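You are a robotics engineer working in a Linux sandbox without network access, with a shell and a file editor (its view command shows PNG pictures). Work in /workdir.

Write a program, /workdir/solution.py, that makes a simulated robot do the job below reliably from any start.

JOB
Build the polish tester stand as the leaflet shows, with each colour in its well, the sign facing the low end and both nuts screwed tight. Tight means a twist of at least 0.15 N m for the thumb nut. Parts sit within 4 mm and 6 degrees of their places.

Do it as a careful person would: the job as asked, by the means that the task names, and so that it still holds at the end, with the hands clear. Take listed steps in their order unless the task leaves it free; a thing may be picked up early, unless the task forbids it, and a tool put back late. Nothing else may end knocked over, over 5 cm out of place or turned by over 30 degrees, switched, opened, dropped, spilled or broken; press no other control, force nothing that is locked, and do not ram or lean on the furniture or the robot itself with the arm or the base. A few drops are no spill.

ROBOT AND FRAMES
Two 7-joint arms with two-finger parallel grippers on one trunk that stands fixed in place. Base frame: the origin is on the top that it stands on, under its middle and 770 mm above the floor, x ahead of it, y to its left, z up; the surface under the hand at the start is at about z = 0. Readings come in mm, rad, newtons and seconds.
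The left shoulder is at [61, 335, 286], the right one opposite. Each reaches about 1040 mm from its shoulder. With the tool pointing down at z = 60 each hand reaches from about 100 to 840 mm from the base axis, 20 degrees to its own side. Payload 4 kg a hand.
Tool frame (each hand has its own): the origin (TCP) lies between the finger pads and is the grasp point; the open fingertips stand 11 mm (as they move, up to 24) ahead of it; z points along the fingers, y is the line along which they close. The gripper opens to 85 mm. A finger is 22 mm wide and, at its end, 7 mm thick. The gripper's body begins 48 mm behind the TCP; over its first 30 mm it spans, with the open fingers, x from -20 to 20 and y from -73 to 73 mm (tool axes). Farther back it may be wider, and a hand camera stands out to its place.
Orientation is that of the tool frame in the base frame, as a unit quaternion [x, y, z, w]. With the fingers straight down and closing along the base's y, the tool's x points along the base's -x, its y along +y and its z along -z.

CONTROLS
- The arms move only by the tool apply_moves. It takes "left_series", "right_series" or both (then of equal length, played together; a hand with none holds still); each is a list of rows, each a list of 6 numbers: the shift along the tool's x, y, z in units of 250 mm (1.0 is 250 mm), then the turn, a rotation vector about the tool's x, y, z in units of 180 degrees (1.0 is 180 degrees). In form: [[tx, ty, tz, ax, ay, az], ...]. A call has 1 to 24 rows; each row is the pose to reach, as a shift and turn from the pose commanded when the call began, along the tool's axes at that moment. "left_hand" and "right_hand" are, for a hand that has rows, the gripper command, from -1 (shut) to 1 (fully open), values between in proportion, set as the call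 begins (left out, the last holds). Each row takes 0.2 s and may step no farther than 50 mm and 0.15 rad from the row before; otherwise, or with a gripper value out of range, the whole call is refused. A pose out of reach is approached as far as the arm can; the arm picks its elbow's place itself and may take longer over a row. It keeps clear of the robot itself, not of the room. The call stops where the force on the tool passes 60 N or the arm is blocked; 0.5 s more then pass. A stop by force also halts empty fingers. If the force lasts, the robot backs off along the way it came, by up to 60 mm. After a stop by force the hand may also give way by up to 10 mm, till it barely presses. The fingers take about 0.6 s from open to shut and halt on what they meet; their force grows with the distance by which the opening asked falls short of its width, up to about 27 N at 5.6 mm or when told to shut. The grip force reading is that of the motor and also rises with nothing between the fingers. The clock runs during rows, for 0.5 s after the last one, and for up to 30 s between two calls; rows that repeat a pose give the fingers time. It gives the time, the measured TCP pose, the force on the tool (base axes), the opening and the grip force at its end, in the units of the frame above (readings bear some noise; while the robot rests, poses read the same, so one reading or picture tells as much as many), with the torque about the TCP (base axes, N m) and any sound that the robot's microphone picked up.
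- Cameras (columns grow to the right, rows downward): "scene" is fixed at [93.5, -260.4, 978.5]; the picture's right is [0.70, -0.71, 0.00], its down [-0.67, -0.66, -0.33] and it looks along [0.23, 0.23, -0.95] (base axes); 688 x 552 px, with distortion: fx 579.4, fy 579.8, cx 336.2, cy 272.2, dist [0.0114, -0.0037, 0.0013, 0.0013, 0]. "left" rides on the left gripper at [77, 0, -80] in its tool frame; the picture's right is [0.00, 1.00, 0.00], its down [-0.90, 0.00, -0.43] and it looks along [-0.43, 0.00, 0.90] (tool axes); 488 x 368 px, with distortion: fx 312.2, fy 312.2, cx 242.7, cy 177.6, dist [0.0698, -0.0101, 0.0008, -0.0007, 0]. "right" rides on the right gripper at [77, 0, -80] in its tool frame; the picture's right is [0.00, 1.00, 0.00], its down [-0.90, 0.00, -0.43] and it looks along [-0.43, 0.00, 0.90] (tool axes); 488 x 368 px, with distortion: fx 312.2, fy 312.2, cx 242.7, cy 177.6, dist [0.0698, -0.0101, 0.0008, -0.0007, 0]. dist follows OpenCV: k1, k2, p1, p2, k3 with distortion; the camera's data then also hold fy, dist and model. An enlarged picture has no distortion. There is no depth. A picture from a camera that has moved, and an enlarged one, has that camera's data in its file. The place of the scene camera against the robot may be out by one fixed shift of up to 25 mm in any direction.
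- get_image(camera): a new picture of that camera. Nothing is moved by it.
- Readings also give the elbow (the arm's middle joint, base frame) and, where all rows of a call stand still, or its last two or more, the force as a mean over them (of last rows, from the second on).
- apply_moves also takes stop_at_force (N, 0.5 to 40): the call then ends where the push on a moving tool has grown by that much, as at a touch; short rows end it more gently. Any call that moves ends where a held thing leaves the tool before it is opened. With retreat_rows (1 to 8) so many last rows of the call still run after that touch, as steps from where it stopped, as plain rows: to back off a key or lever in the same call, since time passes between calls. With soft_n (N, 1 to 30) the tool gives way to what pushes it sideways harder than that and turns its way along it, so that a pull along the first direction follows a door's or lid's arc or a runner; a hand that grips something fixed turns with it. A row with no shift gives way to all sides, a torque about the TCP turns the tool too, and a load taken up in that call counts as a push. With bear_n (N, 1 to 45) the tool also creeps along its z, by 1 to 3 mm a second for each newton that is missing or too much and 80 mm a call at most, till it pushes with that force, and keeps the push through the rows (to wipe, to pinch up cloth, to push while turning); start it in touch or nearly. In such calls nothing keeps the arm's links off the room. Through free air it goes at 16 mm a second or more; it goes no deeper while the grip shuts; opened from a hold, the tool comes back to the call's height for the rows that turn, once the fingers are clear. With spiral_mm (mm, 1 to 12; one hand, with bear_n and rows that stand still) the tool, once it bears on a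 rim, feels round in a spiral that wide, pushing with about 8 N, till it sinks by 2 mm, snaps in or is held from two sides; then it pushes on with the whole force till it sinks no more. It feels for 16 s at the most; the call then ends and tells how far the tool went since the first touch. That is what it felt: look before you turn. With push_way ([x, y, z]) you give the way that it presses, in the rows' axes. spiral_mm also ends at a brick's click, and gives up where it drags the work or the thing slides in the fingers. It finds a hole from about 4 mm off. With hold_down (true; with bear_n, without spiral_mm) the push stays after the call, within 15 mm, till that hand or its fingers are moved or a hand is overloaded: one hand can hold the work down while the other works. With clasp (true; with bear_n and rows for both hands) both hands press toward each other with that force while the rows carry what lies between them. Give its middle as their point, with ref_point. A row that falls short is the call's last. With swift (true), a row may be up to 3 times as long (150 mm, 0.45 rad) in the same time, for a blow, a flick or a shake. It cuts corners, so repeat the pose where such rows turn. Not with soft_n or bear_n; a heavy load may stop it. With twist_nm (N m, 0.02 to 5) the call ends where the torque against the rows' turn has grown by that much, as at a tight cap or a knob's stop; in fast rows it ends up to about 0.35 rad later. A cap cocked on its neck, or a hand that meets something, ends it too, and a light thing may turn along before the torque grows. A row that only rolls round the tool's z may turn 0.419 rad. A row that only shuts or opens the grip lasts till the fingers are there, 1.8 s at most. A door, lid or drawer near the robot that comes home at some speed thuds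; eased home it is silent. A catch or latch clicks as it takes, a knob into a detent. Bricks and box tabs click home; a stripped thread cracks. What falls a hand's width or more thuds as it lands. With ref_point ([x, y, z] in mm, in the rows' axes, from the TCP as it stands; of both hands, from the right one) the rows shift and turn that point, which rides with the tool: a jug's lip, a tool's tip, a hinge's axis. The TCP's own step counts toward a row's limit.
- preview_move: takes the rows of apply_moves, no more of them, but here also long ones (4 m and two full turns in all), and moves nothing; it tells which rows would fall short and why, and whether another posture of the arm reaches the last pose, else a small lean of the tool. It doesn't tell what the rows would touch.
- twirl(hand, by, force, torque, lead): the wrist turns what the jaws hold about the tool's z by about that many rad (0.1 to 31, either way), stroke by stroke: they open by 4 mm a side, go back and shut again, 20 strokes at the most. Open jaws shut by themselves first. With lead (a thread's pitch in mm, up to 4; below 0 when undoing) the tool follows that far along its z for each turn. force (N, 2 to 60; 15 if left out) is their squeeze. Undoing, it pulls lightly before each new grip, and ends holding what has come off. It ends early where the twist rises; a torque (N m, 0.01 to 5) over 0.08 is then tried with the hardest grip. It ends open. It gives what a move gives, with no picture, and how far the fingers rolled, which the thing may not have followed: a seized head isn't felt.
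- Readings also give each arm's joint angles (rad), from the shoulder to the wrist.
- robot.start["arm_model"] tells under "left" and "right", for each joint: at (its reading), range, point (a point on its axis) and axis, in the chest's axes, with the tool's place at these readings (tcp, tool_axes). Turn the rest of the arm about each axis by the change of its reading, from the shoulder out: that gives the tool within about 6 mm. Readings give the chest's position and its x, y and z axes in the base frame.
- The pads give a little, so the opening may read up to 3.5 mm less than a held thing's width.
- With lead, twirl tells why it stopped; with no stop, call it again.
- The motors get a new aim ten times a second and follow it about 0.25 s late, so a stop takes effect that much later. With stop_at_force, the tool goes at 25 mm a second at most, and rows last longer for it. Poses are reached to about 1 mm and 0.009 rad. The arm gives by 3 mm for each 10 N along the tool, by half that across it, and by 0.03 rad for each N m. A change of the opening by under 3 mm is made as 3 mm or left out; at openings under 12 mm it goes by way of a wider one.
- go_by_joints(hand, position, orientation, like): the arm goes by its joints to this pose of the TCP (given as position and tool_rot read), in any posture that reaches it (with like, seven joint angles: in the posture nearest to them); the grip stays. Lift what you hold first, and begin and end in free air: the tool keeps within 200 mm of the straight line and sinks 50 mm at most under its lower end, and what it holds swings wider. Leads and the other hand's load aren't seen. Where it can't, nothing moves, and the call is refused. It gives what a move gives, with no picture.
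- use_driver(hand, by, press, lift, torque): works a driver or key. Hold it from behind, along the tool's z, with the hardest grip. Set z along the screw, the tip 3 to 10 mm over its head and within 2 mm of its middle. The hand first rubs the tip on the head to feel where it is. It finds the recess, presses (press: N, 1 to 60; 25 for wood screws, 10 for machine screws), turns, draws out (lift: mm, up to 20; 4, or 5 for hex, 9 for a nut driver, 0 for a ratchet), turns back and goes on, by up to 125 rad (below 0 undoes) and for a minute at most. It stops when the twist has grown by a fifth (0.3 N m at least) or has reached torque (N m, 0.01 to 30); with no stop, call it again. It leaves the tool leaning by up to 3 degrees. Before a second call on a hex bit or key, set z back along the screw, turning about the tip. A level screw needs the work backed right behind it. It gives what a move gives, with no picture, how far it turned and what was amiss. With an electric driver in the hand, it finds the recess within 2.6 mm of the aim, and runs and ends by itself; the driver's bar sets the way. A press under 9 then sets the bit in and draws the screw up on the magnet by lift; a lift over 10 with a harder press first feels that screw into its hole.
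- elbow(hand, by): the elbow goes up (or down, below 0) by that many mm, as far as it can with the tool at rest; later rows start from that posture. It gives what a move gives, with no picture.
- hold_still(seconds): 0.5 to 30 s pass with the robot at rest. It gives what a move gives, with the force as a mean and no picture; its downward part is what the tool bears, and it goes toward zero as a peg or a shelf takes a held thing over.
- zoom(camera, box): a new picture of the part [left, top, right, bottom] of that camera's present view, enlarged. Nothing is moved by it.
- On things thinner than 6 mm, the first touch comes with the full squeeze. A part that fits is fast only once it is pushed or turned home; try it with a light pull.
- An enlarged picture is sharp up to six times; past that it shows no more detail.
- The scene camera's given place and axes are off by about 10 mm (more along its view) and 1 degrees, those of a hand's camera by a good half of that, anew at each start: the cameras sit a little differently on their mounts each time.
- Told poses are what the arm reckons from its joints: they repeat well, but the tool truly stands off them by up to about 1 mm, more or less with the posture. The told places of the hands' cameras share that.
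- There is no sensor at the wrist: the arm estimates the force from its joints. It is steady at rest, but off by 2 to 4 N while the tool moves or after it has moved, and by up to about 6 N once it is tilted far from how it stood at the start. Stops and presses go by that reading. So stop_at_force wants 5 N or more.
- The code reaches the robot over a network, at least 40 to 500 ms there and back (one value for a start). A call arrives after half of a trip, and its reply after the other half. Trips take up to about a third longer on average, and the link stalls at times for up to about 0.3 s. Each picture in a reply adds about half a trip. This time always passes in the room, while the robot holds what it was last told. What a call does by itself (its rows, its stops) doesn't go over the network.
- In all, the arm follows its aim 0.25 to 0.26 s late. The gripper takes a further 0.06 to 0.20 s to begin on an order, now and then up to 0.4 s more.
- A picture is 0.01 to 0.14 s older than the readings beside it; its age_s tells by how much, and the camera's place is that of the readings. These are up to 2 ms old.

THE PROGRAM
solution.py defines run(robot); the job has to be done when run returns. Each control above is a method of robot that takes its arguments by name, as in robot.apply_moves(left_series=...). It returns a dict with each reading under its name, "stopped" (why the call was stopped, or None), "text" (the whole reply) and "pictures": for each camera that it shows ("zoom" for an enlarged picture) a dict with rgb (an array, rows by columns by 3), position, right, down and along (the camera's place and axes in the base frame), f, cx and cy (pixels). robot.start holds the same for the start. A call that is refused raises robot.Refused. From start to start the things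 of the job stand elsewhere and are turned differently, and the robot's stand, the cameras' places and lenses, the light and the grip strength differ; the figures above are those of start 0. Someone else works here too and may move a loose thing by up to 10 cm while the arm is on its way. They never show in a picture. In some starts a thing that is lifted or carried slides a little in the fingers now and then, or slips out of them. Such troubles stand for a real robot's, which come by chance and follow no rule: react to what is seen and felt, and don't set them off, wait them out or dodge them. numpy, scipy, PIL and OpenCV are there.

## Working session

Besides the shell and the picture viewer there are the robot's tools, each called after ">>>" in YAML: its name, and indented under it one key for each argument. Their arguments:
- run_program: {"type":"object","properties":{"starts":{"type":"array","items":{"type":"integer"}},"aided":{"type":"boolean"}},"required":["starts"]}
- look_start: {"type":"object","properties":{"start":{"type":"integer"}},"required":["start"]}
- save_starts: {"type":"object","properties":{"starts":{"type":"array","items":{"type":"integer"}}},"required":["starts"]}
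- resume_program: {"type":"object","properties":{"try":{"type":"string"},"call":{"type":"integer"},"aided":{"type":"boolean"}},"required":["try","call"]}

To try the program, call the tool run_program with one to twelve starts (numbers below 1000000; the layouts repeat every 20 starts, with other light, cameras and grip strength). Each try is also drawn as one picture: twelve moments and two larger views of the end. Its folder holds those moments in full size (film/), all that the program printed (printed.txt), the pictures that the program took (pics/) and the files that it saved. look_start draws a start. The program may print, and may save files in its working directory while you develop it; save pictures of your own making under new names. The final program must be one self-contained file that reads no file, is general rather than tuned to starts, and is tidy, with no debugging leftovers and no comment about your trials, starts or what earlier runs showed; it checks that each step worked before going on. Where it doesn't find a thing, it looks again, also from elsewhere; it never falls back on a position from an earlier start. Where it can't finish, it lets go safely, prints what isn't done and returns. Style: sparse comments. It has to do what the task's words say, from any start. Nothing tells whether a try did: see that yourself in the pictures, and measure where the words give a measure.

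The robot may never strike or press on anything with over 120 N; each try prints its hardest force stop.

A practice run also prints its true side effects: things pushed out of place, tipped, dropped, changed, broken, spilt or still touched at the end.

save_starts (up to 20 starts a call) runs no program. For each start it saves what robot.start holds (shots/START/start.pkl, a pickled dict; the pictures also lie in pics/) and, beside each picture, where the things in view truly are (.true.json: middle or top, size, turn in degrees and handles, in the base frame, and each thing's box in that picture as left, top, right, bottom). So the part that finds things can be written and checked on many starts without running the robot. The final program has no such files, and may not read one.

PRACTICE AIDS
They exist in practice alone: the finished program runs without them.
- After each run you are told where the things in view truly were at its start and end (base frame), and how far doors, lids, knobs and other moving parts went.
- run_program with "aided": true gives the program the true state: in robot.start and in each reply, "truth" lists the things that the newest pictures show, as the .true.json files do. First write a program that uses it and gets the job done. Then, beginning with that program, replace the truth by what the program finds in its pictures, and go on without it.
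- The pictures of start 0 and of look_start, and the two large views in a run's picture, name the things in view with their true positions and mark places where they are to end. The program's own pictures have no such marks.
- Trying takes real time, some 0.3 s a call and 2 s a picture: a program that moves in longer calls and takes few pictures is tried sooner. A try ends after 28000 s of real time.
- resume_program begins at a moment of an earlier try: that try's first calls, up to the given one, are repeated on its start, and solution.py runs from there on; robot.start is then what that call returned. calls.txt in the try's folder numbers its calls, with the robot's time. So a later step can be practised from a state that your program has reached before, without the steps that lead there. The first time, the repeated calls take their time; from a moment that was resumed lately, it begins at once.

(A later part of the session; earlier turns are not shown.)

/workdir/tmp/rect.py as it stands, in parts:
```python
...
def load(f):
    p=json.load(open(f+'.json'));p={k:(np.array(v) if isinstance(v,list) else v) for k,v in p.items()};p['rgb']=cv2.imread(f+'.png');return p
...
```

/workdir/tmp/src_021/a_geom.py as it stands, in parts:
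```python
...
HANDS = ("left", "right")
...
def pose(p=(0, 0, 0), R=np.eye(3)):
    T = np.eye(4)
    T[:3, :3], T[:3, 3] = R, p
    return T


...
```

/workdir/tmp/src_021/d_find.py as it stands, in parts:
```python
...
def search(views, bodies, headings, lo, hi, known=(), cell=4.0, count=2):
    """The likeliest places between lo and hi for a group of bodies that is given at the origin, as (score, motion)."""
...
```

>>> run_program:
  starts: [120,125,128,129,131,134,136,139]

```text
start 120: the program ran to its end; ended at 1925 s after 829 calls; force stops 0; side effects: none; picture: runs/022_start120/film.png
truly, at the start (base frame, mm): tester stand base middle [332.0, 13.0, 14.0], turned -18.0 degrees; stepped side middle [355.0, -280.0, 93.0], turned -90.0 degrees; well tray middle [172.0, 240.0, 16.0], turned 81.0 degrees; stepped side middle [355.0, -335.0, 93.0], turned -90.0 degrees; well tray middle [254.0, 316.0, 16.0], turned 90.0 degrees; notched brace middle [323.0, 262.0, 26.0], turned -93.0 degrees; header sign middle [410.0, 230.0, 36.0], turned 84.0 degrees; red polish tester middle [438.0, -193.0, 44.0], turned 4.0 degrees; orange polish tester middle [311.0, -237.0, 44.0], turned -126.0 degrees; yellow polish tester middle [286.0, -164.0, 44.0], turned 73.0 degrees; green polish tester middle [340.0, -173.0, 44.0], turned -16.0 degrees; blue polish tester middle [126.0, -155.0, 15.0], turned -92.0 degrees; purple polish tester middle [412.0, -137.0, 44.0], turned 107.0 degrees; thumb nut middle [210.0, -218.0, 18.0], turned 171.0 degrees; thumb nut middle [219.0, -399.0, 10.0], turned 108.0 degrees; polish board middle [315.0, -240.0, 10.0], turned -90.0 degrees
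truly, at the end (base frame, mm): tester stand base middle [332.0, 13.0, 14.0], turned -19.0 degrees; stepped side middle [263.0, 38.0, 99.0], turned -19.0 degrees; well tray middle [318.0, -26.0, 56.0], turned -19.0 degrees; stepped side middle [402.0, -11.0, 99.0], turned -19.0 degrees; well tray middle [335.0, 22.0, 90.0], turned -20.0 degrees; notched brace middle [341.0, 38.0, 64.0], turned -19.0 degrees; header sign middle [350.0, 65.0, 192.0], turned -19.0 degrees; red polish tester middle [275.0, -10.0, 88.0], turned -44.0 degrees; orange polish tester middle [318.0, -27.0, 88.0], turned -116.0 degrees; yellow polish tester middle [361.0, -42.0, 88.0], turned 6.0 degrees; green polish tester middle [292.0, 36.0, 122.0], turned 70.0 degrees; blue polish tester middle [335.0, 20.0, 122.0], turned 25.0 degrees; purple polish tester middle [376.0, 6.0, 122.0], turned -17.0 degrees; thumb nut middle [281.0, 90.0, 182.0], turned -36.0 degrees; thumb nut middle [420.0, 41.0, 182.0], turned -169.0 degrees; hair roller middle [300.0, -604.0, 133.0], turned 180.0 degrees
tray: it slipped out of the fingers
blue tester: it slipped out of the fingers
nut: it lies otherwise than it seemed
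nut: it slipped out of the fingers
nut: it lies otherwise than it seemed

start 125: the program ran to its end; ended at 2837 s after 1184 calls; force stops 0; side effects: none; picture: runs/022_start125/film.png
truly, at the start (base frame, mm): tester stand base middle [328.0, 93.0, 14.0], turned -63.0 degrees; stepped side middle [405.0, -230.0, 93.0], turned -90.0 degrees; well tray middle [227.0, 337.0, 16.0], turned -90.0 degrees; stepped side middle [405.0, -285.0, 93.0], turned -90.0 degrees; well tray middle [300.0, 352.0, 16.0], turned -90.0 degrees; notched brace middle [371.0, 337.0, 26.0], turned -90.0 degrees; header sign middle [464.0, 334.0, 36.0], turned -102.0 degrees; red polish tester middle [487.0, -152.0, 44.0], turned -154.0 degrees; orange polish tester middle [526.0, -91.0, 33.0], turned 90.0 degrees; yellow polish tester middle [350.0, -100.0, 44.0], turned -90.0 degrees; green polish tester middle [174.0, -134.0, 16.0], turned 94.0 degrees; blue polish tester middle [409.0, -147.0, 44.0], turned 175.0 degrees; purple polish tester middle [286.0, -119.0, 44.0], turned 112.0 degrees; thumb nut middle [345.0, -181.0, 18.0], turned 55.0 degrees; thumb nut middle [293.0, -304.0, 18.0], turned 162.0 degrees; leaflet middle [635.0, 48.0, 133.0], turned -92.0 degrees
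truly, at the end (base frame, mm): tester stand base middle [327.0, 90.0, 14.0], turned -66.0 degrees; stepped side middle [296.0, 157.0, 99.0], turned -66.0 degrees; well tray middle [335.0, 93.0, 90.0], turned 115.0 degrees; stepped side middle [357.0, 23.0, 99.0], turned -65.0 degrees; well tray middle [287.0, 73.0, 56.0], turned 115.0 degrees; notched brace middle [350.0, 101.0, 64.0], turned -66.0 degrees; header sign middle [377.0, 112.0, 192.0], turned -65.0 degrees; red polish tester middle [268.0, 115.0, 88.0], turned -159.0 degrees; orange polish tester middle [286.0, 73.0, 88.0], turned 130.0 degrees; yellow polish tester middle [305.0, 32.0, 88.0], turned -95.0 degrees; green polish tester middle [316.0, 134.0, 122.0], turned -20.0 degrees; blue polish tester middle [335.0, 92.0, 122.0], turned 95.0 degrees; purple polish tester middle [353.0, 51.0, 122.0], turned -58.0 degrees; thumb nut middle [407.0, 46.0, 182.0], turned -97.0 degrees; thumb nut middle [346.0, 180.0, 182.0], turned 24.0 degrees; polish board middle [365.0, -190.0, 10.0], turned -90.0 degrees
orange tester: it doesn't go in from this grip
nut: it doesn't get tight
nut: it doesn't get tight

start 128: the program ran to its end; ended at 264 s after 150 calls; force stops 0; side effects: none; picture: runs/022_start128/film.png
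truly, at the start (base frame, mm): tester stand base middle [281.0, 72.0, 14.0], turned -93.0 degrees; stepped side middle [355.0, -280.0, 93.0], turned -90.0 degrees; well tray middle [177.0, 286.0, 16.0], turned 75.0 degrees; stepped side middle [355.0, -335.0, 93.0], turned -90.0 degrees; well tray middle [278.0, 300.0, 16.0], turned -90.0 degrees; notched brace middle [348.0, 300.0, 26.0], turned -90.0 degrees; header sign middle [442.0, 252.0, 36.0], turned -78.0 degrees; red polish tester middle [375.0, -150.0, 44.0], turned -90.0 degrees; orange polish tester middle [202.0, -214.0, 44.0], turned -96.0 degrees; yellow polish tester middle [438.0, -201.0, 44.0], turned -110.0 degrees; green polish tester middle [338.0, -214.0, 44.0], turned -62.0 degrees; blue polish tester middle [187.0, -160.0, 44.0], turned 33.0 degrees; purple polish tester middle [269.0, -176.0, 44.0], turned -113.0 degrees; thumb nut middle [205.0, -270.0, 18.0], turned 147.0 degrees; thumb nut middle [207.0, -348.0, 18.0], turned -27.0 degrees; leaflet middle [615.0, 70.0, 133.0], turned -82.0 degrees
truly, at the end (base frame, mm): tester stand base middle [281.0, 72.0, 14.0], turned -93.0 degrees; stepped side middle [284.0, 146.0, 99.0], turned -93.0 degrees; well tray middle [177.0, 286.0, 16.0], turned 75.0 degrees; stepped side middle [276.0, -2.0, 99.0], turned -93.0 degrees; well tray middle [278.0, 300.0, 16.0], turned -90.0 degrees; notched brace middle [306.0, 71.0, 64.0], turned 87.0 degrees; header sign middle [442.0, 252.0, 36.0], turned -78.0 degrees; red polish tester middle [375.0, -150.0, 44.0], turned -90.0 degrees; orange polish tester middle [202.0, -214.0, 44.0], turned -96.0 degrees; yellow polish tester middle [438.0, -201.0, 44.0], turned -110.0 degrees; green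 polish tester middle [338.0, -214.0, 44.0], turned -62.0 degrees; blue polish tester middle [187.0, -160.0, 44.0], turned 33.0 degrees; purple polish tester middle [269.0, -176.0, 44.0], turned -113.0 degrees; thumb nut middle [205.0, -270.0, 18.0], turned 147.0 degrees; thumb nut middle [207.0, -348.0, 18.0], turned -27.0 degrees; stand parts board middle [314.0, 300.0, 10.0], turned -90.0 degrees
tray: the right arm stopped: it fell short
tray: the right arm stopped: it fell short
tray: the right arm stopped: it fell short
tray: the right arm stopped: it fell short
tray: the right arm stopped: it fell short
tray: the right arm stopped: it fell short
tray: the right arm stopped: it fell short
tray: the right arm stopped: it fell short
tray: the right arm stopped: it fell short
tray: the right arm stopped: it fell short
tray: the right arm stopped: it fell short
tray: the right arm stopped: it fell short
tray: the right arm stopped: it fell short
tray: the right arm stopped: it fell short
tray: the right arm stopped: it fell short
tray: the right arm stopped: it fell short
tray: the right arm stopped: it fell short
tray: the right arm stopped: it fell short
tray: the right arm stopped: it fell short
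tray: the right arm stopped: it fell short
dev stop setbacks

start 129: the program ran to its end; ended at 1288 s after 631 calls; force stops 0; side effects: none; picture: runs/022_start129/film.png
truly, at the start (base frame, mm): tester stand base middle [227.0, -94.0, 14.0], turned 8.0 degrees; stepped side middle [305.0, -430.0, 93.0], turned -90.0 degrees; stepped side middle [305.0, -485.0, 93.0], turned -90.0 degrees; well tray middle [234.0, 175.0, 16.0], turned 78.0 degrees; notched brace middle [294.0, 164.0, 26.0], turned -97.0 degrees; header sign middle [388.0, 177.0, 36.0], turned -97.0 degrees; red polish tester middle [393.0, -302.0, 44.0], turned 57.0 degrees; orange polish tester middle [290.0, -364.0, 44.0], turned -84.0 degrees; yellow polish tester middle [239.0, -305.0, 44.0], turned 115.0 degrees; green polish tester middle [350.0, -362.0, 44.0], turned -172.0 degrees; blue polish tester middle [175.0, -300.0, 44.0], turned -90.0 degrees; purple polish tester middle [229.0, -388.0, 44.0], turned -37.0 degrees; thumb nut middle [170.0, -425.0, 18.0], turned -90.0 degrees; thumb nut middle [139.0, -477.0, 18.0], turned -38.0 degrees; leaflet middle [581.0, -144.0, 133.0], turned -94.0 degrees; polish board middle [265.0, -390.0, 10.0], turned -90.0 degrees
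truly, at the end (base frame, mm): tester stand base middle [226.0, -94.0, 14.0], turned 8.0 degrees; stepped side middle [153.0, -105.0, 99.0], turned 8.0 degrees; well tray middle [225.0, -86.0, 90.0], turned -172.0 degrees; stepped side middle [300.0, -84.0, 99.0], turned 8.0 degrees; well tray middle [232.0, -137.0, 56.0], turned -172.0 degrees; notched brace middle [223.0, -69.0, 64.0], turned -172.0 degrees; header sign middle [218.0, -40.0, 192.0], turned 9.0 degrees; red polish tester middle [188.0, -143.0, 88.0], turned 124.0 degrees; orange polish tester middle [231.0, -139.0, 88.0], turned -76.0 degrees; yellow polish tester middle [277.0, -132.0, 88.0], turned 34.0 degrees; green polish tester middle [180.0, -93.0, 122.0], turned -180.0 degrees; blue polish tester middle [225.0, -87.0, 122.0], turned 129.0 degrees; purple polish tester middle [269.0, -81.0, 122.0], turned -100.0 degrees; thumb nut middle [292.0, -30.0, 182.0], turned 11.0 degrees; thumb nut middle [145.0, -50.0, 182.0], turned 77.0 degrees; stand parts board middle [260.0, 168.0, 10.0], turned -97.0 degrees
truly, parts that move: white drawer unit bottom drawer slides from 0 (shut) to 250 (open) mm: 0 at the start, 0 to 0 on the way, 0 at the end
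orange tester: the right arm stopped: it fell short
orange tester: the right arm stopped: it fell short
orange tester: the right arm stopped: it fell short
orange tester: the right arm stopped: it fell short

start 131: the program ran to its end; ended at 1035 s after 589 calls; force stops 0; side effects: none; picture: runs/022_start131/film.png
truly, at the start (base frame, mm): tester stand base middle [333.0, -105.0, 14.0], turned -77.0 degrees; stepped side middle [351.0, -427.0, 93.0], turned -86.0 degrees; well tray middle [197.0, 176.0, 16.0], turned -93.0 degrees; stepped side middle [355.0, -482.0, 93.0], turned -86.0 degrees; well tray middle [271.0, 172.0, 16.0], turned -93.0 degrees; notched brace middle [341.0, 169.0, 26.0], turned -93.0 degrees; header sign middle [412.0, 165.0, 36.0], turned -93.0 degrees; red polish tester middle [351.0, -288.0, 44.0], turned 109.0 degrees; orange polish tester middle [216.0, -367.0, 44.0], turned -86.0 degrees; yellow polish tester middle [286.0, -302.0, 44.0], turned -86.0 degrees; green polish tester middle [365.0, -356.0, 44.0], turned -86.0 degrees; blue polish tester middle [211.0, -307.0, 44.0], turned -86.0 degrees; purple polish tester middle [291.0, -361.0, 44.0], turned -86.0 degrees; thumb nut middle [225.0, -445.0, 18.0], turned -42.0 degrees; thumb nut middle [256.0, -509.0, 18.0], turned 161.0 degrees; leaflet middle [652.0, -176.0, 133.0], turned -87.0 degrees
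truly, at the end (base frame, mm): tester stand base middle [334.0, -105.0, 14.0], turned -76.0 degrees; stepped side middle [316.0, -34.0, 99.0], turned -76.0 degrees; well tray middle [293.0, -115.0, 56.0], turned -76.0 degrees; stepped side middle [352.0, -177.0, 99.0], turned -76.0 degrees; well tray middle [343.0, -103.0, 90.0], turned -77.0 degrees; notched brace middle [360.0, -99.0, 64.0], turned -76.0 degrees; header sign middle [388.0, -93.0, 192.0], turned -77.0 degrees; red polish tester middle [282.0, -71.0, 88.0], turned -28.0 degrees; orange polish tester middle [293.0, -116.0, 88.0], turned -146.0 degrees; yellow polish tester middle [303.0, -160.0, 88.0], turned -161.0 degrees; green polish tester middle [332.0, -59.0, 122.0], turned -59.0 degrees; blue polish tester middle [343.0, -104.0, 122.0], turned 138.0 degrees; purple polish tester middle [353.0, -148.0, 122.0], turned -118.0 degrees; thumb nut middle [405.0, -163.0, 182.0], turned -14.0 degrees; thumb nut middle [370.0, -20.0, 182.0], turned -159.0 degrees; stand parts board middle [307.0, 171.0, 10.0], turned -93.0 degrees

start 134: the program ran to its end; ended at 1529 s after 706 calls; force stops 0; side effects: none; picture: runs/022_start134/film.png
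truly, at the start (base frame, mm): tester stand base middle [307.0, -99.0, 14.0], turned 1.0 degrees; stepped side middle [363.0, -426.0, 93.0], turned -90.0 degrees; well tray middle [187.0, 134.0, 16.0], turned 90.0 degrees; stepped side middle [362.0, -481.0, 93.0], turned -90.0 degrees; well tray middle [285.0, 150.0, 16.0], turned -95.0 degrees; notched brace middle [355.0, 143.0, 26.0], turned -95.0 degrees; header sign middle [448.0, 188.0, 36.0], turned -62.0 degrees; red polish tester middle [438.0, -308.0, 44.0], turned 180.0 degrees; orange polish tester middle [233.0, -355.0, 44.0], turned -90.0 degrees; yellow polish tester middle [384.0, -289.0, 44.0], turned -55.0 degrees; green polish tester middle [384.0, -378.0, 44.0], turned -124.0 degrees; blue polish tester middle [233.0, -295.0, 44.0], turned -90.0 degrees; purple polish tester middle [296.0, -387.0, 44.0], turned -110.0 degrees; thumb nut middle [204.0, -421.0, 18.0], turned -143.0 degrees; stand parts board middle [321.0, 146.0, 10.0], turned -95.0 degrees; white drawer unit top drawer middle [280.0, -864.0, 211.0], slid to -0.0 (shut 0.0, open 250.0)
truly, at the end (base frame, mm): tester stand base middle [310.0, -101.0, 14.0], turned -1.0 degrees; stepped side middle [235.0, -99.0, 99.0], turned -1.0 degrees; well tray middle [309.0, -145.0, 56.0], turned 179.0 degrees; stepped side middle [384.0, -103.0, 99.0], turned -1.0 degrees; well tray middle [309.0, -92.0, 90.0], turned 178.0 degrees; notched brace middle [310.0, -76.0, 64.0], turned 179.0 degrees; header sign middle [310.0, -46.0, 192.0], turned 0.0 degrees; red polish tester middle [263.0, -144.0, 88.0], turned 104.0 degrees; orange polish tester middle [308.0, -145.0, 88.0], turned 178.0 degrees; yellow polish tester middle [353.0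, -146.0, 88.0], turned -71.0 degrees; green polish tester middle [264.0, -92.0, 122.0], turned -79.0 degrees; blue polish tester middle [308.0, -94.0, 122.0], turned 104.0 degrees; purple polish tester middle [354.0, -94.0, 122.0], turned 177.0 degrees; thumb nut middle [385.0, -48.0, 182.0], turned -60.0 degrees; thumb nut middle [236.0, -44.0, 182.0], turned 74.0 degrees; stand parts board middle [321.0, 146.0, 10.0], turned -95.0 degrees
truly, parts that move: white drawer unit top drawer slides from 0 (shut) to 250 (open) mm: -0 at the start, -0 to -0 on the way, -0 at the end

start 136: the program ran to its end; ended at 1484 s after 693 calls; force stops 0; side effects: none; picture: runs/022_start136/film.png
truly, at the start (base frame, mm): tester stand base middle [345.0, 95.0, 14.0], turned -112.0 degrees; stepped side middle [405.0, -230.0, 93.0], turned -90.0 degrees; well tray middle [233.0, 384.0, 16.0], turned 78.0 degrees; stepped side middle [405.0, -285.0, 93.0], turned -90.0 degrees; well tray middle [323.0, 345.0, 16.0], turned -85.0 degrees; notched brace middle [393.0, 351.0, 26.0], turned -85.0 degrees; header sign middle [467.0, 324.0, 36.0], turned 102.0 degrees; red polish tester middle [536.0, -85.0, 25.0], turned 97.0 degrees; orange polish tester middle [237.0, -152.0, 44.0], turned -72.0 degrees; yellow polish tester middle [366.0, -181.0, 44.0], turned -80.0 degrees; green polish tester middle [348.0, -101.0, 44.0], turned -172.0 degrees; blue polish tester middle [419.0, -109.0, 44.0], turned 128.0 degrees; purple polish tester middle [256.0, -90.0, 44.0], turned 125.0 degrees; thumb nut middle [291.0, -238.0, 18.0], turned -125.0 degrees; thumb nut middle [270.0, -285.0, 18.0], turned -90.0 degrees; polish board middle [365.0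, -190.0, 10.0], turned -90.0 degrees
truly, at the end (base frame, mm): tester stand base middle [343.0, 96.0, 14.0], turned -113.0 degrees; stepped side middle [371.0, 164.0, 99.0], turned -113.0 degrees; well tray middle [350.0, 93.0, 90.0], turned 68.0 degrees; stepped side middle [314.0, 28.0, 99.0], turned -112.0 degrees; well tray middle [302.0, 112.0, 56.0], turned 68.0 degrees; notched brace middle [366.0, 86.0, 64.0], turned 67.0 degrees; header sign middle [393.0, 75.0, 192.0], turned -112.0 degrees; red polish tester middle [320.0, 155.0, 88.0], turned -22.0 degrees; orange polish tester middle [303.0, 112.0, 88.0], turned -139.0 degrees; yellow polish tester middle [284.0, 70.0, 88.0], turned -162.0 degrees; green polish tester middle [367.0, 134.0, 122.0], turned -179.0 degrees; blue polish tester middle [349.0, 94.0, 122.0], turned -43.0 degrees; purple polish tester middle [332.0, 51.0, 122.0], turned -124.0 degrees; thumb nut middle [365.0, 7.0, 182.0], turned 33.0 degrees; thumb nut middle [421.0, 143.0, 182.0], turned 87.0 degrees; hair roller middle [350.0, -554.0, 133.0], turned 180.0 degrees
nut: it doesn't look as expected
nut: it slipped out of the fingers
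nut: the fingers didn't shut on it

start 139: the program ran to its end; ended at 1362 s after 622 calls; force stops 0; side effects: none; picture: runs/022_start139/film.png
truly, at the start (base frame, mm): tester stand base middle [285.0, -118.0, 14.0], turned -13.0 degrees; stepped side middle [295.0, -421.0, 93.0], turned -88.0 degrees; well tray middle [145.0, 119.0, 16.0], turned -93.0 degrees; stepped side middle [297.0, -476.0, 93.0], turned -88.0 degrees; well tray middle [219.0, 115.0, 16.0], turned -93.0 degrees; notched brace middle [289.0, 111.0, 26.0], turned -93.0 degrees; header sign middle [348.0, 154.0, 36.0], turned 80.0 degrees; red polish tester middle [282.0, -293.0, 44.0], turned 179.0 degrees; orange polish tester middle [158.0, -363.0, 44.0], turned -119.0 degrees; yellow polish tester middle [267.0, -365.0, 44.0], turned -171.0 degrees; green polish tester middle [313.0, -351.0, 44.0], turned -88.0 degrees; blue polish tester middle [233.0, -290.0, 44.0], turned -9.0 degrees; purple polish tester middle [424.0, -303.0, 15.0], turned -89.0 degrees; thumb nut middle [220.0, -340.0, 18.0], turned -151.0 degrees; leaflet middle [556.0, -165.0, 133.0], turned -90.0 degrees; hair roller middle [250.0, -754.0, 133.0], turned 180.0 degrees
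truly, at the end (base frame, mm): tester stand base middle [286.0, -118.0, 14.0], turned -13.0 degrees; stepped side middle [214.0, -102.0, 99.0], turned -13.0 degrees; well tray middle [287.0, -110.0, 90.0], turned 167.0 degrees; stepped side middle [357.0, -135.0, 99.0], turned -13.0 degrees; well tray middle [275.0, -161.0, 56.0], turned -13.0 degrees; notched brace middle [291.0, -93.0, 64.0], turned 167.0 degrees; header sign middle [298.0, -65.0, 192.0], turned -12.0 degrees; red polish tester middle [232.0, -152.0, 88.0], turned 91.0 degrees; orange polish tester middle [277.0, -161.0, 88.0], turned -120.0 degrees; yellow polish tester middle [319.0, -171.0, 88.0], turned 73.0 degrees; green polish tester middle [244.0, -101.0, 122.0], turned 109.0 degrees; blue polish tester middle [287.0, -110.0, 122.0], turned -81.0 degrees; purple polish tester middle [331.0, -118.0, 122.0], turned 152.0 degrees; thumb nut middle [226.0, -48.0, 182.0], turned -3.0 degrees; thumb nut middle [370.0, -82.0, 182.0], turned 143.0 degrees; stand parts board middle [255.0, 113.0, 10.0], turned -93.0 degrees
truly, parts that move: sand satin eyeshadow palette lid turns from 0 (shut) to 115 (open) degrees: -0 at the start, -0 to -0 on the way, -0 at the end
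tray: it slipped out of the fingers
```

```bash
cd /workdir; awk -F'[][ ]' '$2>=95' runs/022_start128/log.txt | cut -c1-330 | head -50
```

```text
[95 182s] feel True to go 6.4 F [-1.3  0.5  1.3] (-0.7 -0.2 3.4 | -0.2 0.6 0.1) q3 0.30
[97 190s] wiggle True 2 [-0.1 -0.4 -1.8] [-0.7 -1.4  1.7]
[98 192s] feel False to go 2.0 F [3.1 1.3 3.9] (0.4 -0.4 -1.0 | 0.2 -0.9 -0.0) q3 0.29
[99 192s] stand 0.77 (0.4 -0.1 -0.0 | 0.0 0.2 0.1) s[-0.2  0. ] s[-0.  0.]
[100 192s] line_up True 0.63 [ 1.1 -1.  -2. ] ['0.54', '0.75', '0.61']
[100 192s] load 0.79 (-0.7 0.3 -0.5 | -1.1 1.1 -0.1)
[100 192s]    part vs seat (-0.7 -0.8 -0.2 | 0.1 0.3 -0.2)
[101 194s] grip 22 -> 22.3
[103 195s] stand 0.74 (-0.4 0.3 -0.3 | -0.0 -0.0 -0.1) s[ 0.3 -0.3] s[ 0.2 -0.3]
[104 195s] line_up True 0.71 [ 1.  -1.4 -1.2] ['0.57', '0.76', '0.80']
[104 195s] refit brace 0.79 (-0.3 -0.6 -0.4 | -0.8 -0.1 0.0) ['0.98', '0.70'] ['0.93', '0.96']
[104 195s] checkpoint 3
[104 195s] ===== tray
[104 195s] plan tray right w44 (0.0 0.0 26.5 | 180.0 -0.0 0.0) tilts [2. 0.] True
[106 200s] plan tray right w44 (0.0 0.0 23.5 | 180.0 -0.0 0.0) tilts [1. 0.] True
[107 204s] park right [ 286.  -201.3  283.4] ()
[109 213s] go_by_joints 
[109 213s] park left [ -8.8 158.6 383.6] [ 1.  -0.1 -0. ]
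[110 218s] apply_moves right hand out of reach, approached as far as the arm can: row 24 (row 24: the arm would meet the other arm; short by 7.0 mm and 0.035 rad)
[111 219s] apply_moves right hand out of reach, approached as far as the arm can: row 1 (row 1: the arm would meet the other arm; short by 4.0 mm and 0.0 rad)
[112 220s] apply_moves right hand out of reach, approached as far as the arm can: row 1 (row 1: the arm would meet the other arm; short by 17.0 mm and 0.0 rad)
[112 220s] SETBACK <run_path>.Setback: the right arm stopped: it fell short
[112 220s] plan tray right w44 (0.0 0.0 23.5 | 180.0 -0.0 0.0) tilts [1. 0.] True
[113 222s] apply_moves right hand out of reach, approached as far as the arm can: row 1 (row 1: the arm would meet the other arm; short by 18.0 mm and 0.0 rad)
[114 222s] SETBACK <run_path>.Setback: the right arm stopped: it fell short
[114 222s] plan tray right w44 (0.0 0.0 23.5 | 0.0 180.0 0.0) tilts [1. 0.] True
[115 224s] apply_moves right hand out of reach, approached as far as the arm can: row 1 (row 1: the arm would meet the other arm; short by 18.0 mm and 0.0 rad)
[116 225s] SETBACK <run_path>.Setback: the right arm stopped: it fell short
[116 225s] plan tray right w44 (0.0 0.0 26.5 | 0.0 180.0 0.0) tilts [1. 0.] True
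[117 226s] apply_moves right hand out of reach, approached as far as the arm can: row 1 (row 1: the arm would meet the other arm; short by 18.0 mm and 0.0 rad)
[118 227s] SETBACK <run_path>.Setback: the right arm stopped: it fell short
[118 227s] plan tray right w44 (0.0 0.0 23.5 | 0.0 180.0 0.0) tilts [1. 0.] True
[119 228s] apply_moves right hand out of reach, approached as far as the arm can: row 1 (row 1: the arm would meet the other arm; short by 18.0 mm and 0.0 rad)
[120 229s] SETBACK <run_path>.Setback: the right arm stopped: it fell short
[120 229s] plan tray right w44 (0.0 0.0 23.5 | 180.0 -0.0 0.0) tilts [1. 0.] True
[121 231s] apply_moves right hand out of reach, approached as far as the arm can: row 1 (row 1: the arm would meet the other arm; short by 18.0 mm and 0.0 rad)
[122 232s] SETBACK <run_path>.Setback: the right arm stopped: it fell short
[122 232s] plan tray right w44 (0.0 0.0 23.5 | 0.0 180.0 0.0) tilts [1. 0.] True
[123 233s] apply_moves right hand out of reach, approached as far as the arm can: row 1 (row 1: the arm would meet the other arm; short by 18.0 mm and 0.0 rad)
[124 234s] SETBACK <run_path>.Setback: the right arm stopped: it fell short
[124 234s] plan tray right w44 (0.0 0.0 26.5 | 180.0 -0.0 0.0) tilts [1. 0.] True
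[125 235s] apply_moves right hand out of reach, approached as far as the arm can: row 1 (row 1: the arm would meet the other arm; short by 18.0 mm and 0.0 rad)
[126 236s] SETBACK <run_path>.Setback: the right arm stopped: it fell short
[126 236s] plan tray right w44 (-22.0 0.0 26.5 | 180.0 -0.0 0.0) tilts [1. 0.] True
[127 238s] apply_moves right hand out of reach, approached as far as the arm can: row 1 (row 1: the arm would meet the other arm; short by 17.0 mm and 0.0 rad)
[128 238s] SETBACK <run_path>.Setback: the right arm stopped: it fell short
[128 238s] plan tray right w44 (0.0 0.0 26.5 | 180.0 -0.0 0.0) tilts [1. 0.] True
[129 240s] apply_moves right hand out of reach, approached as far as the arm can: row 1 (row 1: the arm would meet the other arm; short by 17.0 mm and 0.0 rad)
[130 241s] SETBACK <run_path>.Setback: the right arm stopped: it fell short
[130 241s] plan tray right w44 (-22.0 0.0 23.5 | 0.0 180.0 0.0) tilts [1. 0.] True
```

```bash
cd /workdir && grep -n -B6 -A3 "SETBACK" runs/022_start129/log.txt | cut -c1-330 | head -70; cat tmp/t70.py
```

```text
163-[176 350s] refit red tester 0.63 (0.6 0.3 -0.2 | 0.1 -0.0 0.0) ['0.71', '0.64'] ['0.32', None]
164-[176 350s] checkpoint 6
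165-[176 350s] ===== orange tester
166-[176 350s] plan orange tester left w18 (3.0 0.0 69.2 | -0.0 -165.0 -0.0) tilts [15. 15.] True
167-[178 355s] plan orange tester left w18 (3.0 0.0 69.2 | -0.0 -165.0 -0.0) tilts [15. 15.] True
168-[179 360s] apply_moves right hand out of reach, approached as far as the arm can: row 2 (row 2: the arm would meet the other arm; short by 30.0 mm and 0.0 rad)
169:[180 361s] SETBACK <run_path>.Setback: the right arm stopped: it fell short
170-[181 362s] apply_moves right hand out of reach, approached as far as the arm can: row 2 (row 2: the arm would meet the other arm; short by 6.0 mm and 0.0 rad)
171-[181 362s] plan orange tester left w18 (3.0 0.0 69.2 | -0.0 -165.0 -0.0) tilts [15. 15.] True
172-[182 363s] apply_moves right hand out of reach, approached as far as the arm can: row 1 (row 1: the arm would meet the other arm; short by 16.0 mm and 0.0 rad)
173:[183 364s] SETBACK <run_path>.Setback: the right arm stopped: it fell short
174-[184 365s] apply_moves right hand out of reach, approached as far as the arm can: row 1 (row 1: the arm would meet the other arm; short by 11.0 mm and 0.0 rad)
175-[185 366s] plan orange tester left w18 (3.0 0.0 69.2 | -0.0 -165.0 -0.0) tilts [15. 15.] True
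176-[186 367s] apply_moves right hand out of reach, approached as far as the arm can: row 1 (row 1: the arm would meet the other arm; short by 12.0 mm and 0.0 rad)
177:[187 368s] SETBACK <run_path>.Setback: the right arm stopped: it fell short
178-[188 370s] apply_moves right hand out of reach, approached as far as the arm can: row 1 (row 1: the arm would meet the other arm; short by 11.0 mm and 0.0 rad)
179-[189 370s] plan orange tester left w18 (4.8 0.0 75.9 | -0.0 -165.0 -0.0) tilts [15. 15.] True
180-[190 372s] apply_moves right hand out of reach, approached as far as the arm can: row 1 (row 1: the arm would meet the other arm; short by 13.0 mm and 0.0 rad)
181:[191 373s] SETBACK <run_path>.Setback: the right arm stopped: it fell short
182-[192 374s] apply_moves right hand out of reach, approached as far as the arm can: row 1 (row 1: the arm would meet the other arm; short by 11.0 mm and 0.0 rad)
183-[193 375s] plan orange tester right w18 (-3.0 0.0 69.2 | 0.0 165.0 0.0) tilts [16. 15.] True
184-[194 379s] park left [219.1 308.9 493.4] ()
import sys,pickle,numpy as np
np.set_printoptions(precision=1,suppress=True,linewidth=200)
from scipy.spatial.transform import Rotation as R
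f=open(sys.argv[1]+'/rec.pkl','rb');pickle.load(f);a,b=int(sys.argv[2]),int(sys.argv[3]);prev=None
while True:
    try:n,name,k,r=pickle.load(f)
    except EOFError:break
    if name=='apply_moves':
        h='left' if 'left_series' in k else 'right'
        if a<=n<=b:
            S=np.array(k[h+'_series']);Rm=R.from_quat(prev[h+'_tool_rot']).as_matrix()
            print(n,h,len(S),'t',r['t'],'from',prev[h+'_position'],'to',r[h+'_position'],'stopped',r['stopped'])
            P=np.array(prev[h+'_position'])+S[:,:3]*250@Rm.T
            print('   rows',*[p.round() for p in P])
            print('   ',[l for l in r['text'].split('\n') if not l.startswith(('left_','right_','t:','chest'))])
    if 'left_position' in r:prev=r
```

```bash
cd /workdir && python3 tmp/t70.py runs/022_start128 105 114 | cut -c1-900; cat > tmp/t77.py <<'EOF'
import sys,pickle,numpy as np
f=open(sys.argv[1]+'/rec.pkl','rb');pickle.load(f);a,b=int(sys.argv[2]),int(sys.argv[3])
while True:
    try:n,name,k,r=pickle.load(f)
    except EOFError:break
    if a<=n<=b and 'left_position' in r:
        print(n,name,*[(h[0],r[h+'_position'],'el',r[h+'_elbow'],r[h+'_joint angles']) for h in ('left','right')])
EOF
python3 tmp/t77.py runs/022_start128 104 113; python3 tmp/t77.py runs/022_start129 174 182;python3 tmp/t70.py runs/022_start129 177 181 | cut -c1-900
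```

```text
105 right 16 t 199.7 from [304.8, 85.3, 117.7] to [342.0, 159.8, 255.4] stopped None
   rows [304.  86. 136.] [304.  86. 178.] [304.  87. 221.] [304.  87. 242.] [302.  89. 243.] [297.  92. 244.] [295.  98. 246.] [294. 105. 247.] [294. 113. 249.] [298. 121. 251.] [302. 130. 252.] [311. 139. 254.] [321. 148. 255.] [334. 156. 256.] [341. 160. 256.] [341. 160. 256.]
    ["right joints allow a turn about the tool's z of: [3.142, -4.189]"]
107 right 12 t 203.8 from [342.0, 159.8, 255.4] to [286.0, -201.3, 283.4] stopped None
   rows [342. 161. 255.] [347. 140. 257.] [355.  99. 261.] [358.  56. 264.] [357.  14. 267.] [352. -29. 271.] [343. -70. 274.] [ 331. -110.  278.] [ 315. -148.  281.] [ 297. -184.  284.] [ 287. -201.  286.] [ 287. -201.  286.]
    ["right joints allow a turn about the tool's z of: [1.396, -4.887]"]
108 left 20 t 209.4 from [565.4, 246.1, 308.3] to [-9.3, 158.7, 383.1] stopped None
   rows [566. 247. 308.] [563. 234. 311.] [555. 209. 315.] [539. 187. 320.] [509. 160. 324.] [467. 131. 329.] [423. 108. 333.] [378.  92. 338.] [333.  82. 342.] [289.  79. 347.] [248.  82. 351.] [208.  90. 355.] [173. 103. 360.] [141. 119. 364.] [114. 139. 368.] [ 81. 152. 373.] [ 44. 157. 377.] [  7. 158. 382.] [-10. 159. 384.] [-10. 159. 384.]
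    ["left joints allow a turn about the tool's z of: [1.222, -6.109]"]
110 right 24 t 218.5 from [286.3, -201.0, 283.4] to [206.2, 282.1, 239.9] stopped None
   rows [ 286. -200.  283.] [ 292. -193.  282.] [ 304. -178.  280.] [ 315. -161.  278.] [ 325. -143.  276.] [ 334. -124.  274.] [ 342. -103.  272.] [348. -82. 270.] [352. -59. 270.] [355. -35. 269.] [357. -11. 269.] [355.  14. 267.] [353.  39. 265.] [348.  65. 262.] [341.  90. 258.] [332. 116. 255.] [321. 141. 252.] [308. 166. 250.] [293. 190. 248.] [275. 213. 246.] [256. 236. 244.] [235. 257. 241.] [212. 277. 239.] [200. 286. 238.]
    ['right hand out of reach, approached as far as the arm can: row 24 (row 24: the arm would meet the other arm; short by 7.0 mm and 0.035 rad)', "right joints allow a turn about the tool's z of: [3.142, -0.349]"]
111 right 6 t 219.3 from [206.2, 282.1, 239.9] to [203.3, 285.2, 222.6] stopped None
   rows [202. 286. 218.] [202. 286. 174.] [202. 286. 131.] [188. 286.  91.] [178. 286.  72.] [178. 286.  72.]
    ['right hand out of reach, approached as far as the arm can: row 1 (row 1: the arm would meet the other arm; short by 4.0 mm and 0.0 rad)', "right joints allow a turn about the tool's z of: [0.0, 0.0]"]
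112 right 2 t 220.1 from [203.3, 285.2, 222.6] to [203.3, 285.2, 222.1] stopped None
   rows [203. 285. 240.] [213. 276. 241.]
    ['right hand out of reach, approached as far as the arm can: row 1 (row 1: the arm would meet the other arm; short by 17.0 mm and 0.0 rad)', "right joints allow a turn about the tool's z of: [0.0, 0.0]"]
113 right 24 t 221.6 from [203.3, 285.2, 222.1] to [203.3, 285.2, 222.2] stopped None
   rows [203. 285. 240.] [215. 275. 241.] [239. 256. 243.] [259. 234. 245.] [279. 212. 247.] [296. 189. 249.] [311. 164. 251.] [324. 139. 253.] [335. 114. 255.] [344.  88. 259.] [351.  63. 263.] [355.  37. 266.] [358.  12. 268.] [359. -13. 269.] [357. -37. 270.] [355. -61. 270.] [350. -84. 271.] [ 344. -105.  273.] [ 336. -126.  275.] [ 327. -145.  277.] [ 317. -163.  279.] [ 306. -180.  281.] [ 293. -195.  282.] [ 287. -202.  283.]
    ['right hand out of reach, approached as far as the arm can: row 1 (row 1: the arm would meet the other arm; short by 18.0 mm and 0.0 rad)', "right joints allow a turn about the tool's z of: [0.0, 0.0]"]
114 right 1 t 222.4 from [203.3, 285.2, 222.2] to [203.3, 285.2, 222.2] stopped None
   rows [203. 285. 222.]
    ["right joints allow a turn about the tool's z of: [0.0, 0.0]"]
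105 apply_moves ('l', [565.5, 246.1, 308.4], 'el', [313.1, 326.0, 622.1], [0.037, 0.648, -0.101, 0.965, -0.079, 1.709, -0.653]) ('r', [342.0, 159.8, 255.4], 'el', [298.0, -204.1, 609.1], [0.51, 0.702, -0.346, 1.285, -0.492, 1.244, -0.164])
107 apply_moves ('l', [565.4, 246.1, 308.3], 'el', [313.1, 326.0, 622.1], [0.037, 0.648, -0.101, 0.965, -0.079, 1.709, -0.653]) ('r', [286.0, -201.3, 283.4], 'el', [5.1, -349.1, 703.0], [0.246, -0.138, -0.01, 2.089, -0.236, 1.141, -1.735])
108 apply_moves ('l', [-9.3, 158.7, 383.1], 'el', [-1.0, 411.9, 694.1], [0.855, -0.234, -0.85, 1.752, -0.082, 1.745, 1.981]) ('r', [286.3, -201.0, 283.5], 'el', [6.1, -349.0, 702.9], [0.246, -0.136, -0.012, 2.087, -0.236, 1.143, -1.735])
109 go_by_joints ('l', [-8.8, 158.6, 383.6], 'el', [86.1, 386.1, 702.1], [1.925, -0.147, -0.052, 1.77, 0.021, 1.738, 1.686]) ('r', [286.3, -201.0, 283.4], 'el', [6.1, -349.0, 702.9], [0.246, -0.134, -0.012, 2.087, -0.236, 1.143, -1.735])
110 apply_moves ('l', [-9.0, 158.6, 383.6], 'el', [85.9, 385.0, 702.0], [1.923, -0.145, -0.054, 1.77, 0.021, 1.738, 1.686]) ('r', [206.2, 282.1, 239.9], 'el', [194.9, -32.0, 551.1], [1.164, 0.897, -0.506, 0.754, 0.377, 1.559, -0.216])
111 apply_moves ('l', [-8.9, 158.6, 383.6], 'el', [85.9, 385.0, 702.0], [1.923, -0.145, -0.054, 1.77, 0.021, 1.738, 1.686]) ('r', [203.3, 285.2, 222.6], 'el', [195.9, -29.1, 547.0], [1.166, 0.909, -0.504, 0.787, 0.38, 1.515, -0.213])
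112 apply_moves ('l', [-8.9, 158.5, 383.6], 'el', [85.9, 385.0, 702.0], [1.923, -0.145, -0.054, 1.77, 0.021, 1.738, 1.686]) ('r', [203.3, 285.2, 222.1], 'el', [195.9, -29.1, 547.0], [1.166, 0.909, -0.504, 0.787, 0.38, 1.513, -0.213])
113 apply_moves ('l', [-8.9, 158.6, 383.6], 'el', [85.9, 385.0, 702.0], [1.923, -0.145, -0.054, 1.77, 0.021, 1.738, 1.686]) ('r', [203.3, 285.2, 222.2], 'el', [195.9, -29.1, 547.0], [1.166, 0.909, -0.504, 0.787, 0.38, 1.513, -0.213])
174 apply_moves ('l', [408.6, 94.2, 270.8], 'el', [108.0, 304.9, 703.0], [0.585, 0.12, 0.464, 2.107, -0.923, 0.874, 0.206]) ('r', [187.4, -132.6, 159.7], 'el', [89.9, -238.9, 695.9], [1.314, 0.225, 0.236, 2.199, 0.061, 0.946, 0.326])
177 apply_moves ('l', [364.1, -294.5, 251.3], 'el', [256.0, 39.0, 519.0], [0.993, 0.981, 0.258, 0.56, -0.651, 1.583, -0.086]) ('r', [187.4, -132.8, 159.5], 'el', [89.9, -238.9, 695.9], [1.314, 0.225, 0.236, 2.199, 0.061, 0.946, 0.326])
179 apply_moves ('l', [364.4, -294.4, 251.4], 'el', [256.2, 40.0, 519.0], [0.991, 0.979, 0.258, 0.562, -0.653, 1.581, -0.086]) ('r', [186.9, -133.6, 190.0], 'el', [-29.9, -187.8, 671.9], [2.197, 0.394, 1.403, 2.166, -0.239, 1.112, 0.803])
180 apply_moves ('l', [364.4, -294.4, 251.6], 'el', [256.2, 40.0, 519.0], [0.991, 0.979, 0.258, 0.562, -0.653, 1.581, -0.084]) ('r', [187.4, -132.6, 160.6], 'el', [-26.2, -161.0, 661.9], [2.093, 0.452, 1.312, 2.217, -0.319, 1.021, 0.876])
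181 apply_moves ('l', [364.4, -294.4, 251.4], 'el', [256.2, 40.0, 519.0], [0.991, 0.979, 0.258, 0.562, -0.653, 1.581, -0.084]) ('r', [187.7, -127.8, 179.5], 'el', [-34.0, -169.9, 664.0], [2.157, 0.44, 1.389, 2.175, -0.3, 1.091, 0.866])
182 apply_moves ('l', [364.4, -294.4, 251.5], 'el', [256.2, 40.0, 519.0], [0.991, 0.979, 0.258, 0.562, -0.653, 1.581, -0.084]) ('r', [187.5, -127.9, 179.4], 'el', [-34.0, -169.9, 664.0], [2.157, 0.442, 1.388, 2.175, -0.3, 1.093, 0.866])
177 left 10 t 355.4 from [408.6, 94.2, 270.8] to [364.1, -294.5, 251.3] stopped None
   rows [408.  95. 271.] [421.  68. 269.] [442.  12. 267.] [452. -47. 264.] [ 451. -107.  261.] [ 439. -166.  258.] [ 417. -221.  255.] [ 384. -272.  253.] [ 365. -295.  251.] [ 365. -295.  251.]
    ["left joints allow a turn about the tool's z of: [3.316, -0.349]"]
179 right 24 t 359.5 from [187.4, -132.8, 159.5] to [186.9, -133.6, 190.0] stopped None
   rows [ 187. -134.  179.] [ 187. -134.  221.] [ 187. -134.  241.] [ 175. -139.  244.] [ 152. -148.  250.] [ 129. -159.  256.] [ 107. -171.  262.] [ 105. -185.  268.] [ 118. -200.  274.] [ 130. -217.  280.] [ 140. -234.  286.] [ 149. -253.  292.] [ 156. -272.  298.] [ 161. -292.  304.] [ 166. -313.  310.] [ 167. -334.  316.] [ 168. -355.  322.] [ 166. -377.  328.] [ 163. -398.  334.] [ 157. -420.  341.] [ 150. -441.  347.] [ 140. -461.  353.] [ 138. -481.  359.] [ 164. -499.  365.]
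    ['right hand out of reach, approached as far as the arm can: row 2 (row 2: the arm would meet the other arm; short by 30.0 mm and 0.0 rad)', "right joints allow a turn about the tool's z of: [0.349, 0.0]"]
180 right 2 t 360.7 from [186.9, -133.6, 190.0] to [187.4, -132.6, 160.6] stopped None
   rows [ 187. -133.  175.] [ 187. -133.  160.]
    ["right joints allow a turn about the tool's z of: [1.047, -2.618]"]
181 right 3 t 361.9 from [187.4, -132.6, 160.6] to [187.7, -127.8, 179.5] stopped None
   rows [ 188. -129.  173.] [ 188. -126.  186.] [ 188. -126.  186.]
    ['right hand out of reach, approached as far as the arm can: row 2 (row 2: the arm would meet the other arm; short by 6.0 mm and 0.0 rad)', "right joints allow a turn about the tool's z of: [0.175, 0.0]"]
```

View /workdir/runs/022_start128/film.png

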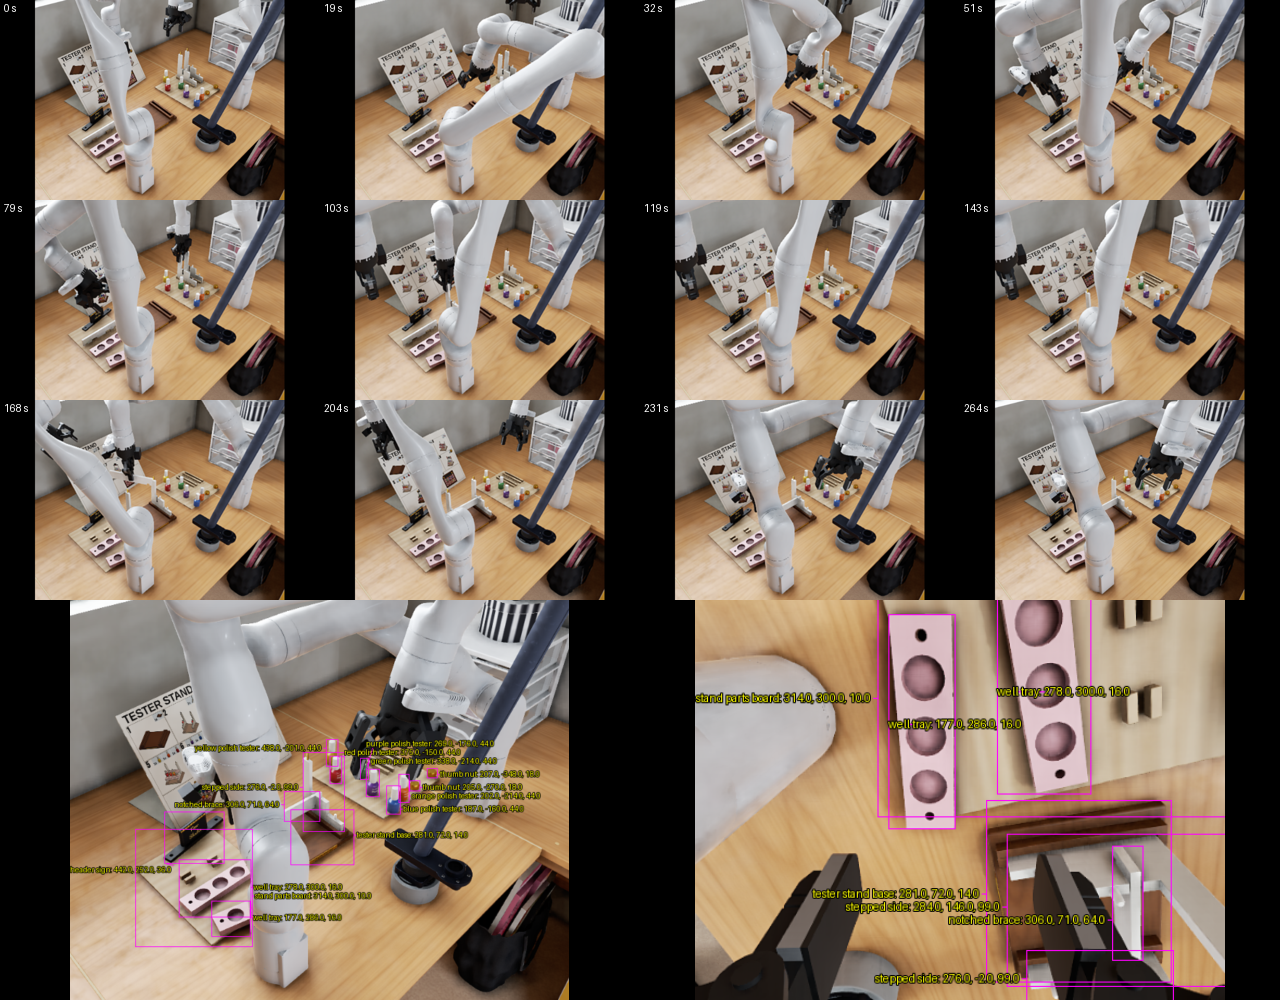

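```bash
cd /workdir && cat > tmp/t78.py <<'EOF'
exec(open('dev.py').read())
import re
def segd(a,b,c,d):
    P=np.linspace(a,b,30);Q=np.linspace(c,d,30);return np.linalg.norm(P[:,None]-Q,axis=2).min()
out=[]
for fn in sorted(glob.glob('runs/0*/rec.pkl')):
    f=open(fn,'rb');st=pickle.load(f)
    while True:
        try:n,name,k,r=pickle.load(f)
        except Exception:break
        if 'left_position' not in r:continue
        d={h:(pose(r[h+'_position'],Rotation.from_quat(r[h+'_tool_rot']).as_matrix()),np.array(r[h+'_elbow']),np.array(r[h+'_joint angles'])) for h in HANDS}
        m=re.search(r'the arm would meet ([a-z\' ]*)',r['text'])
        out.append((fn[5:-8],n,'left' if 'left_series' in k else 'right' if 'right_series' in k else k.get('hand'),m and m.group(1),d))
pickle.dump(out,open('tmp/poses.pkl','wb'));print(len(out),Counter(o[3] for o in out))
print(Counter((o[0],o[3]) for o in out if o[3]))
EOF
python3 tmp/t78.py; python3 - <<'EOF'
import pickle
f=open('/workdir/runs/022_start128/rec.pkl','rb');st,_=pickle.load(f);print(st['arm_model']['left'])
EOF
```

```text
13932 Counter({None: 13892, 'the other arm': 36, "the robot's body": 4})
Counter({('022_start128', 'the other arm'): 22, ('022_start129', 'the other arm'): 8, ('014_start60', "the robot's body"): 4, ('014_start60', 'the other arm'): 2, ('020_start105', 'the other arm'): 2, ('020_start113', 'the other arm'): 1, ('021_start117', 'the other arm'): 1})
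{'at': [0.12863, 0.41644, -0.53599, 1.59628, 0.22445, 1.19084, 2.43089], 'range': [[-3.05433, 3.05433], [-2.19911, 2.19911], [-3.05433, 3.05433], [0.03491, 2.53073], [-3.05433, 3.05433], [-2.04204, 2.04204], [-3.05433, 3.05433]], 'point': [[60.0, 330.0, -128.3], [60.7, 335.3, 0.0], [145.9, 330.7, 192.4], [226.7, 314.8, 386.1], [369.7, 183.4, 310.1], [444.1, 119.1, 270.8], [444.0, 119.0, 103.4]], 'axis': [[0.0, 0.0, -1.0], [0.1284, 0.9917, 0.0], [0.4012, -0.0519, 0.9145], [0.5735, 0.7928, -0.2066], [0.7038, -0.6058, -0.371], [0.6524, 0.7579, 0.0002], [0.0, 0.0003, -1.0]], 'slides': [False, False, False, False, False, False, False], 'tcp': [444.0, 119.1, -38.7], 'tool_axes': [[-1.0, 0.0001, 0.0], [0.0001, 1.0, 0.0003], [0.0, 0.0003, -1.0]]}
```

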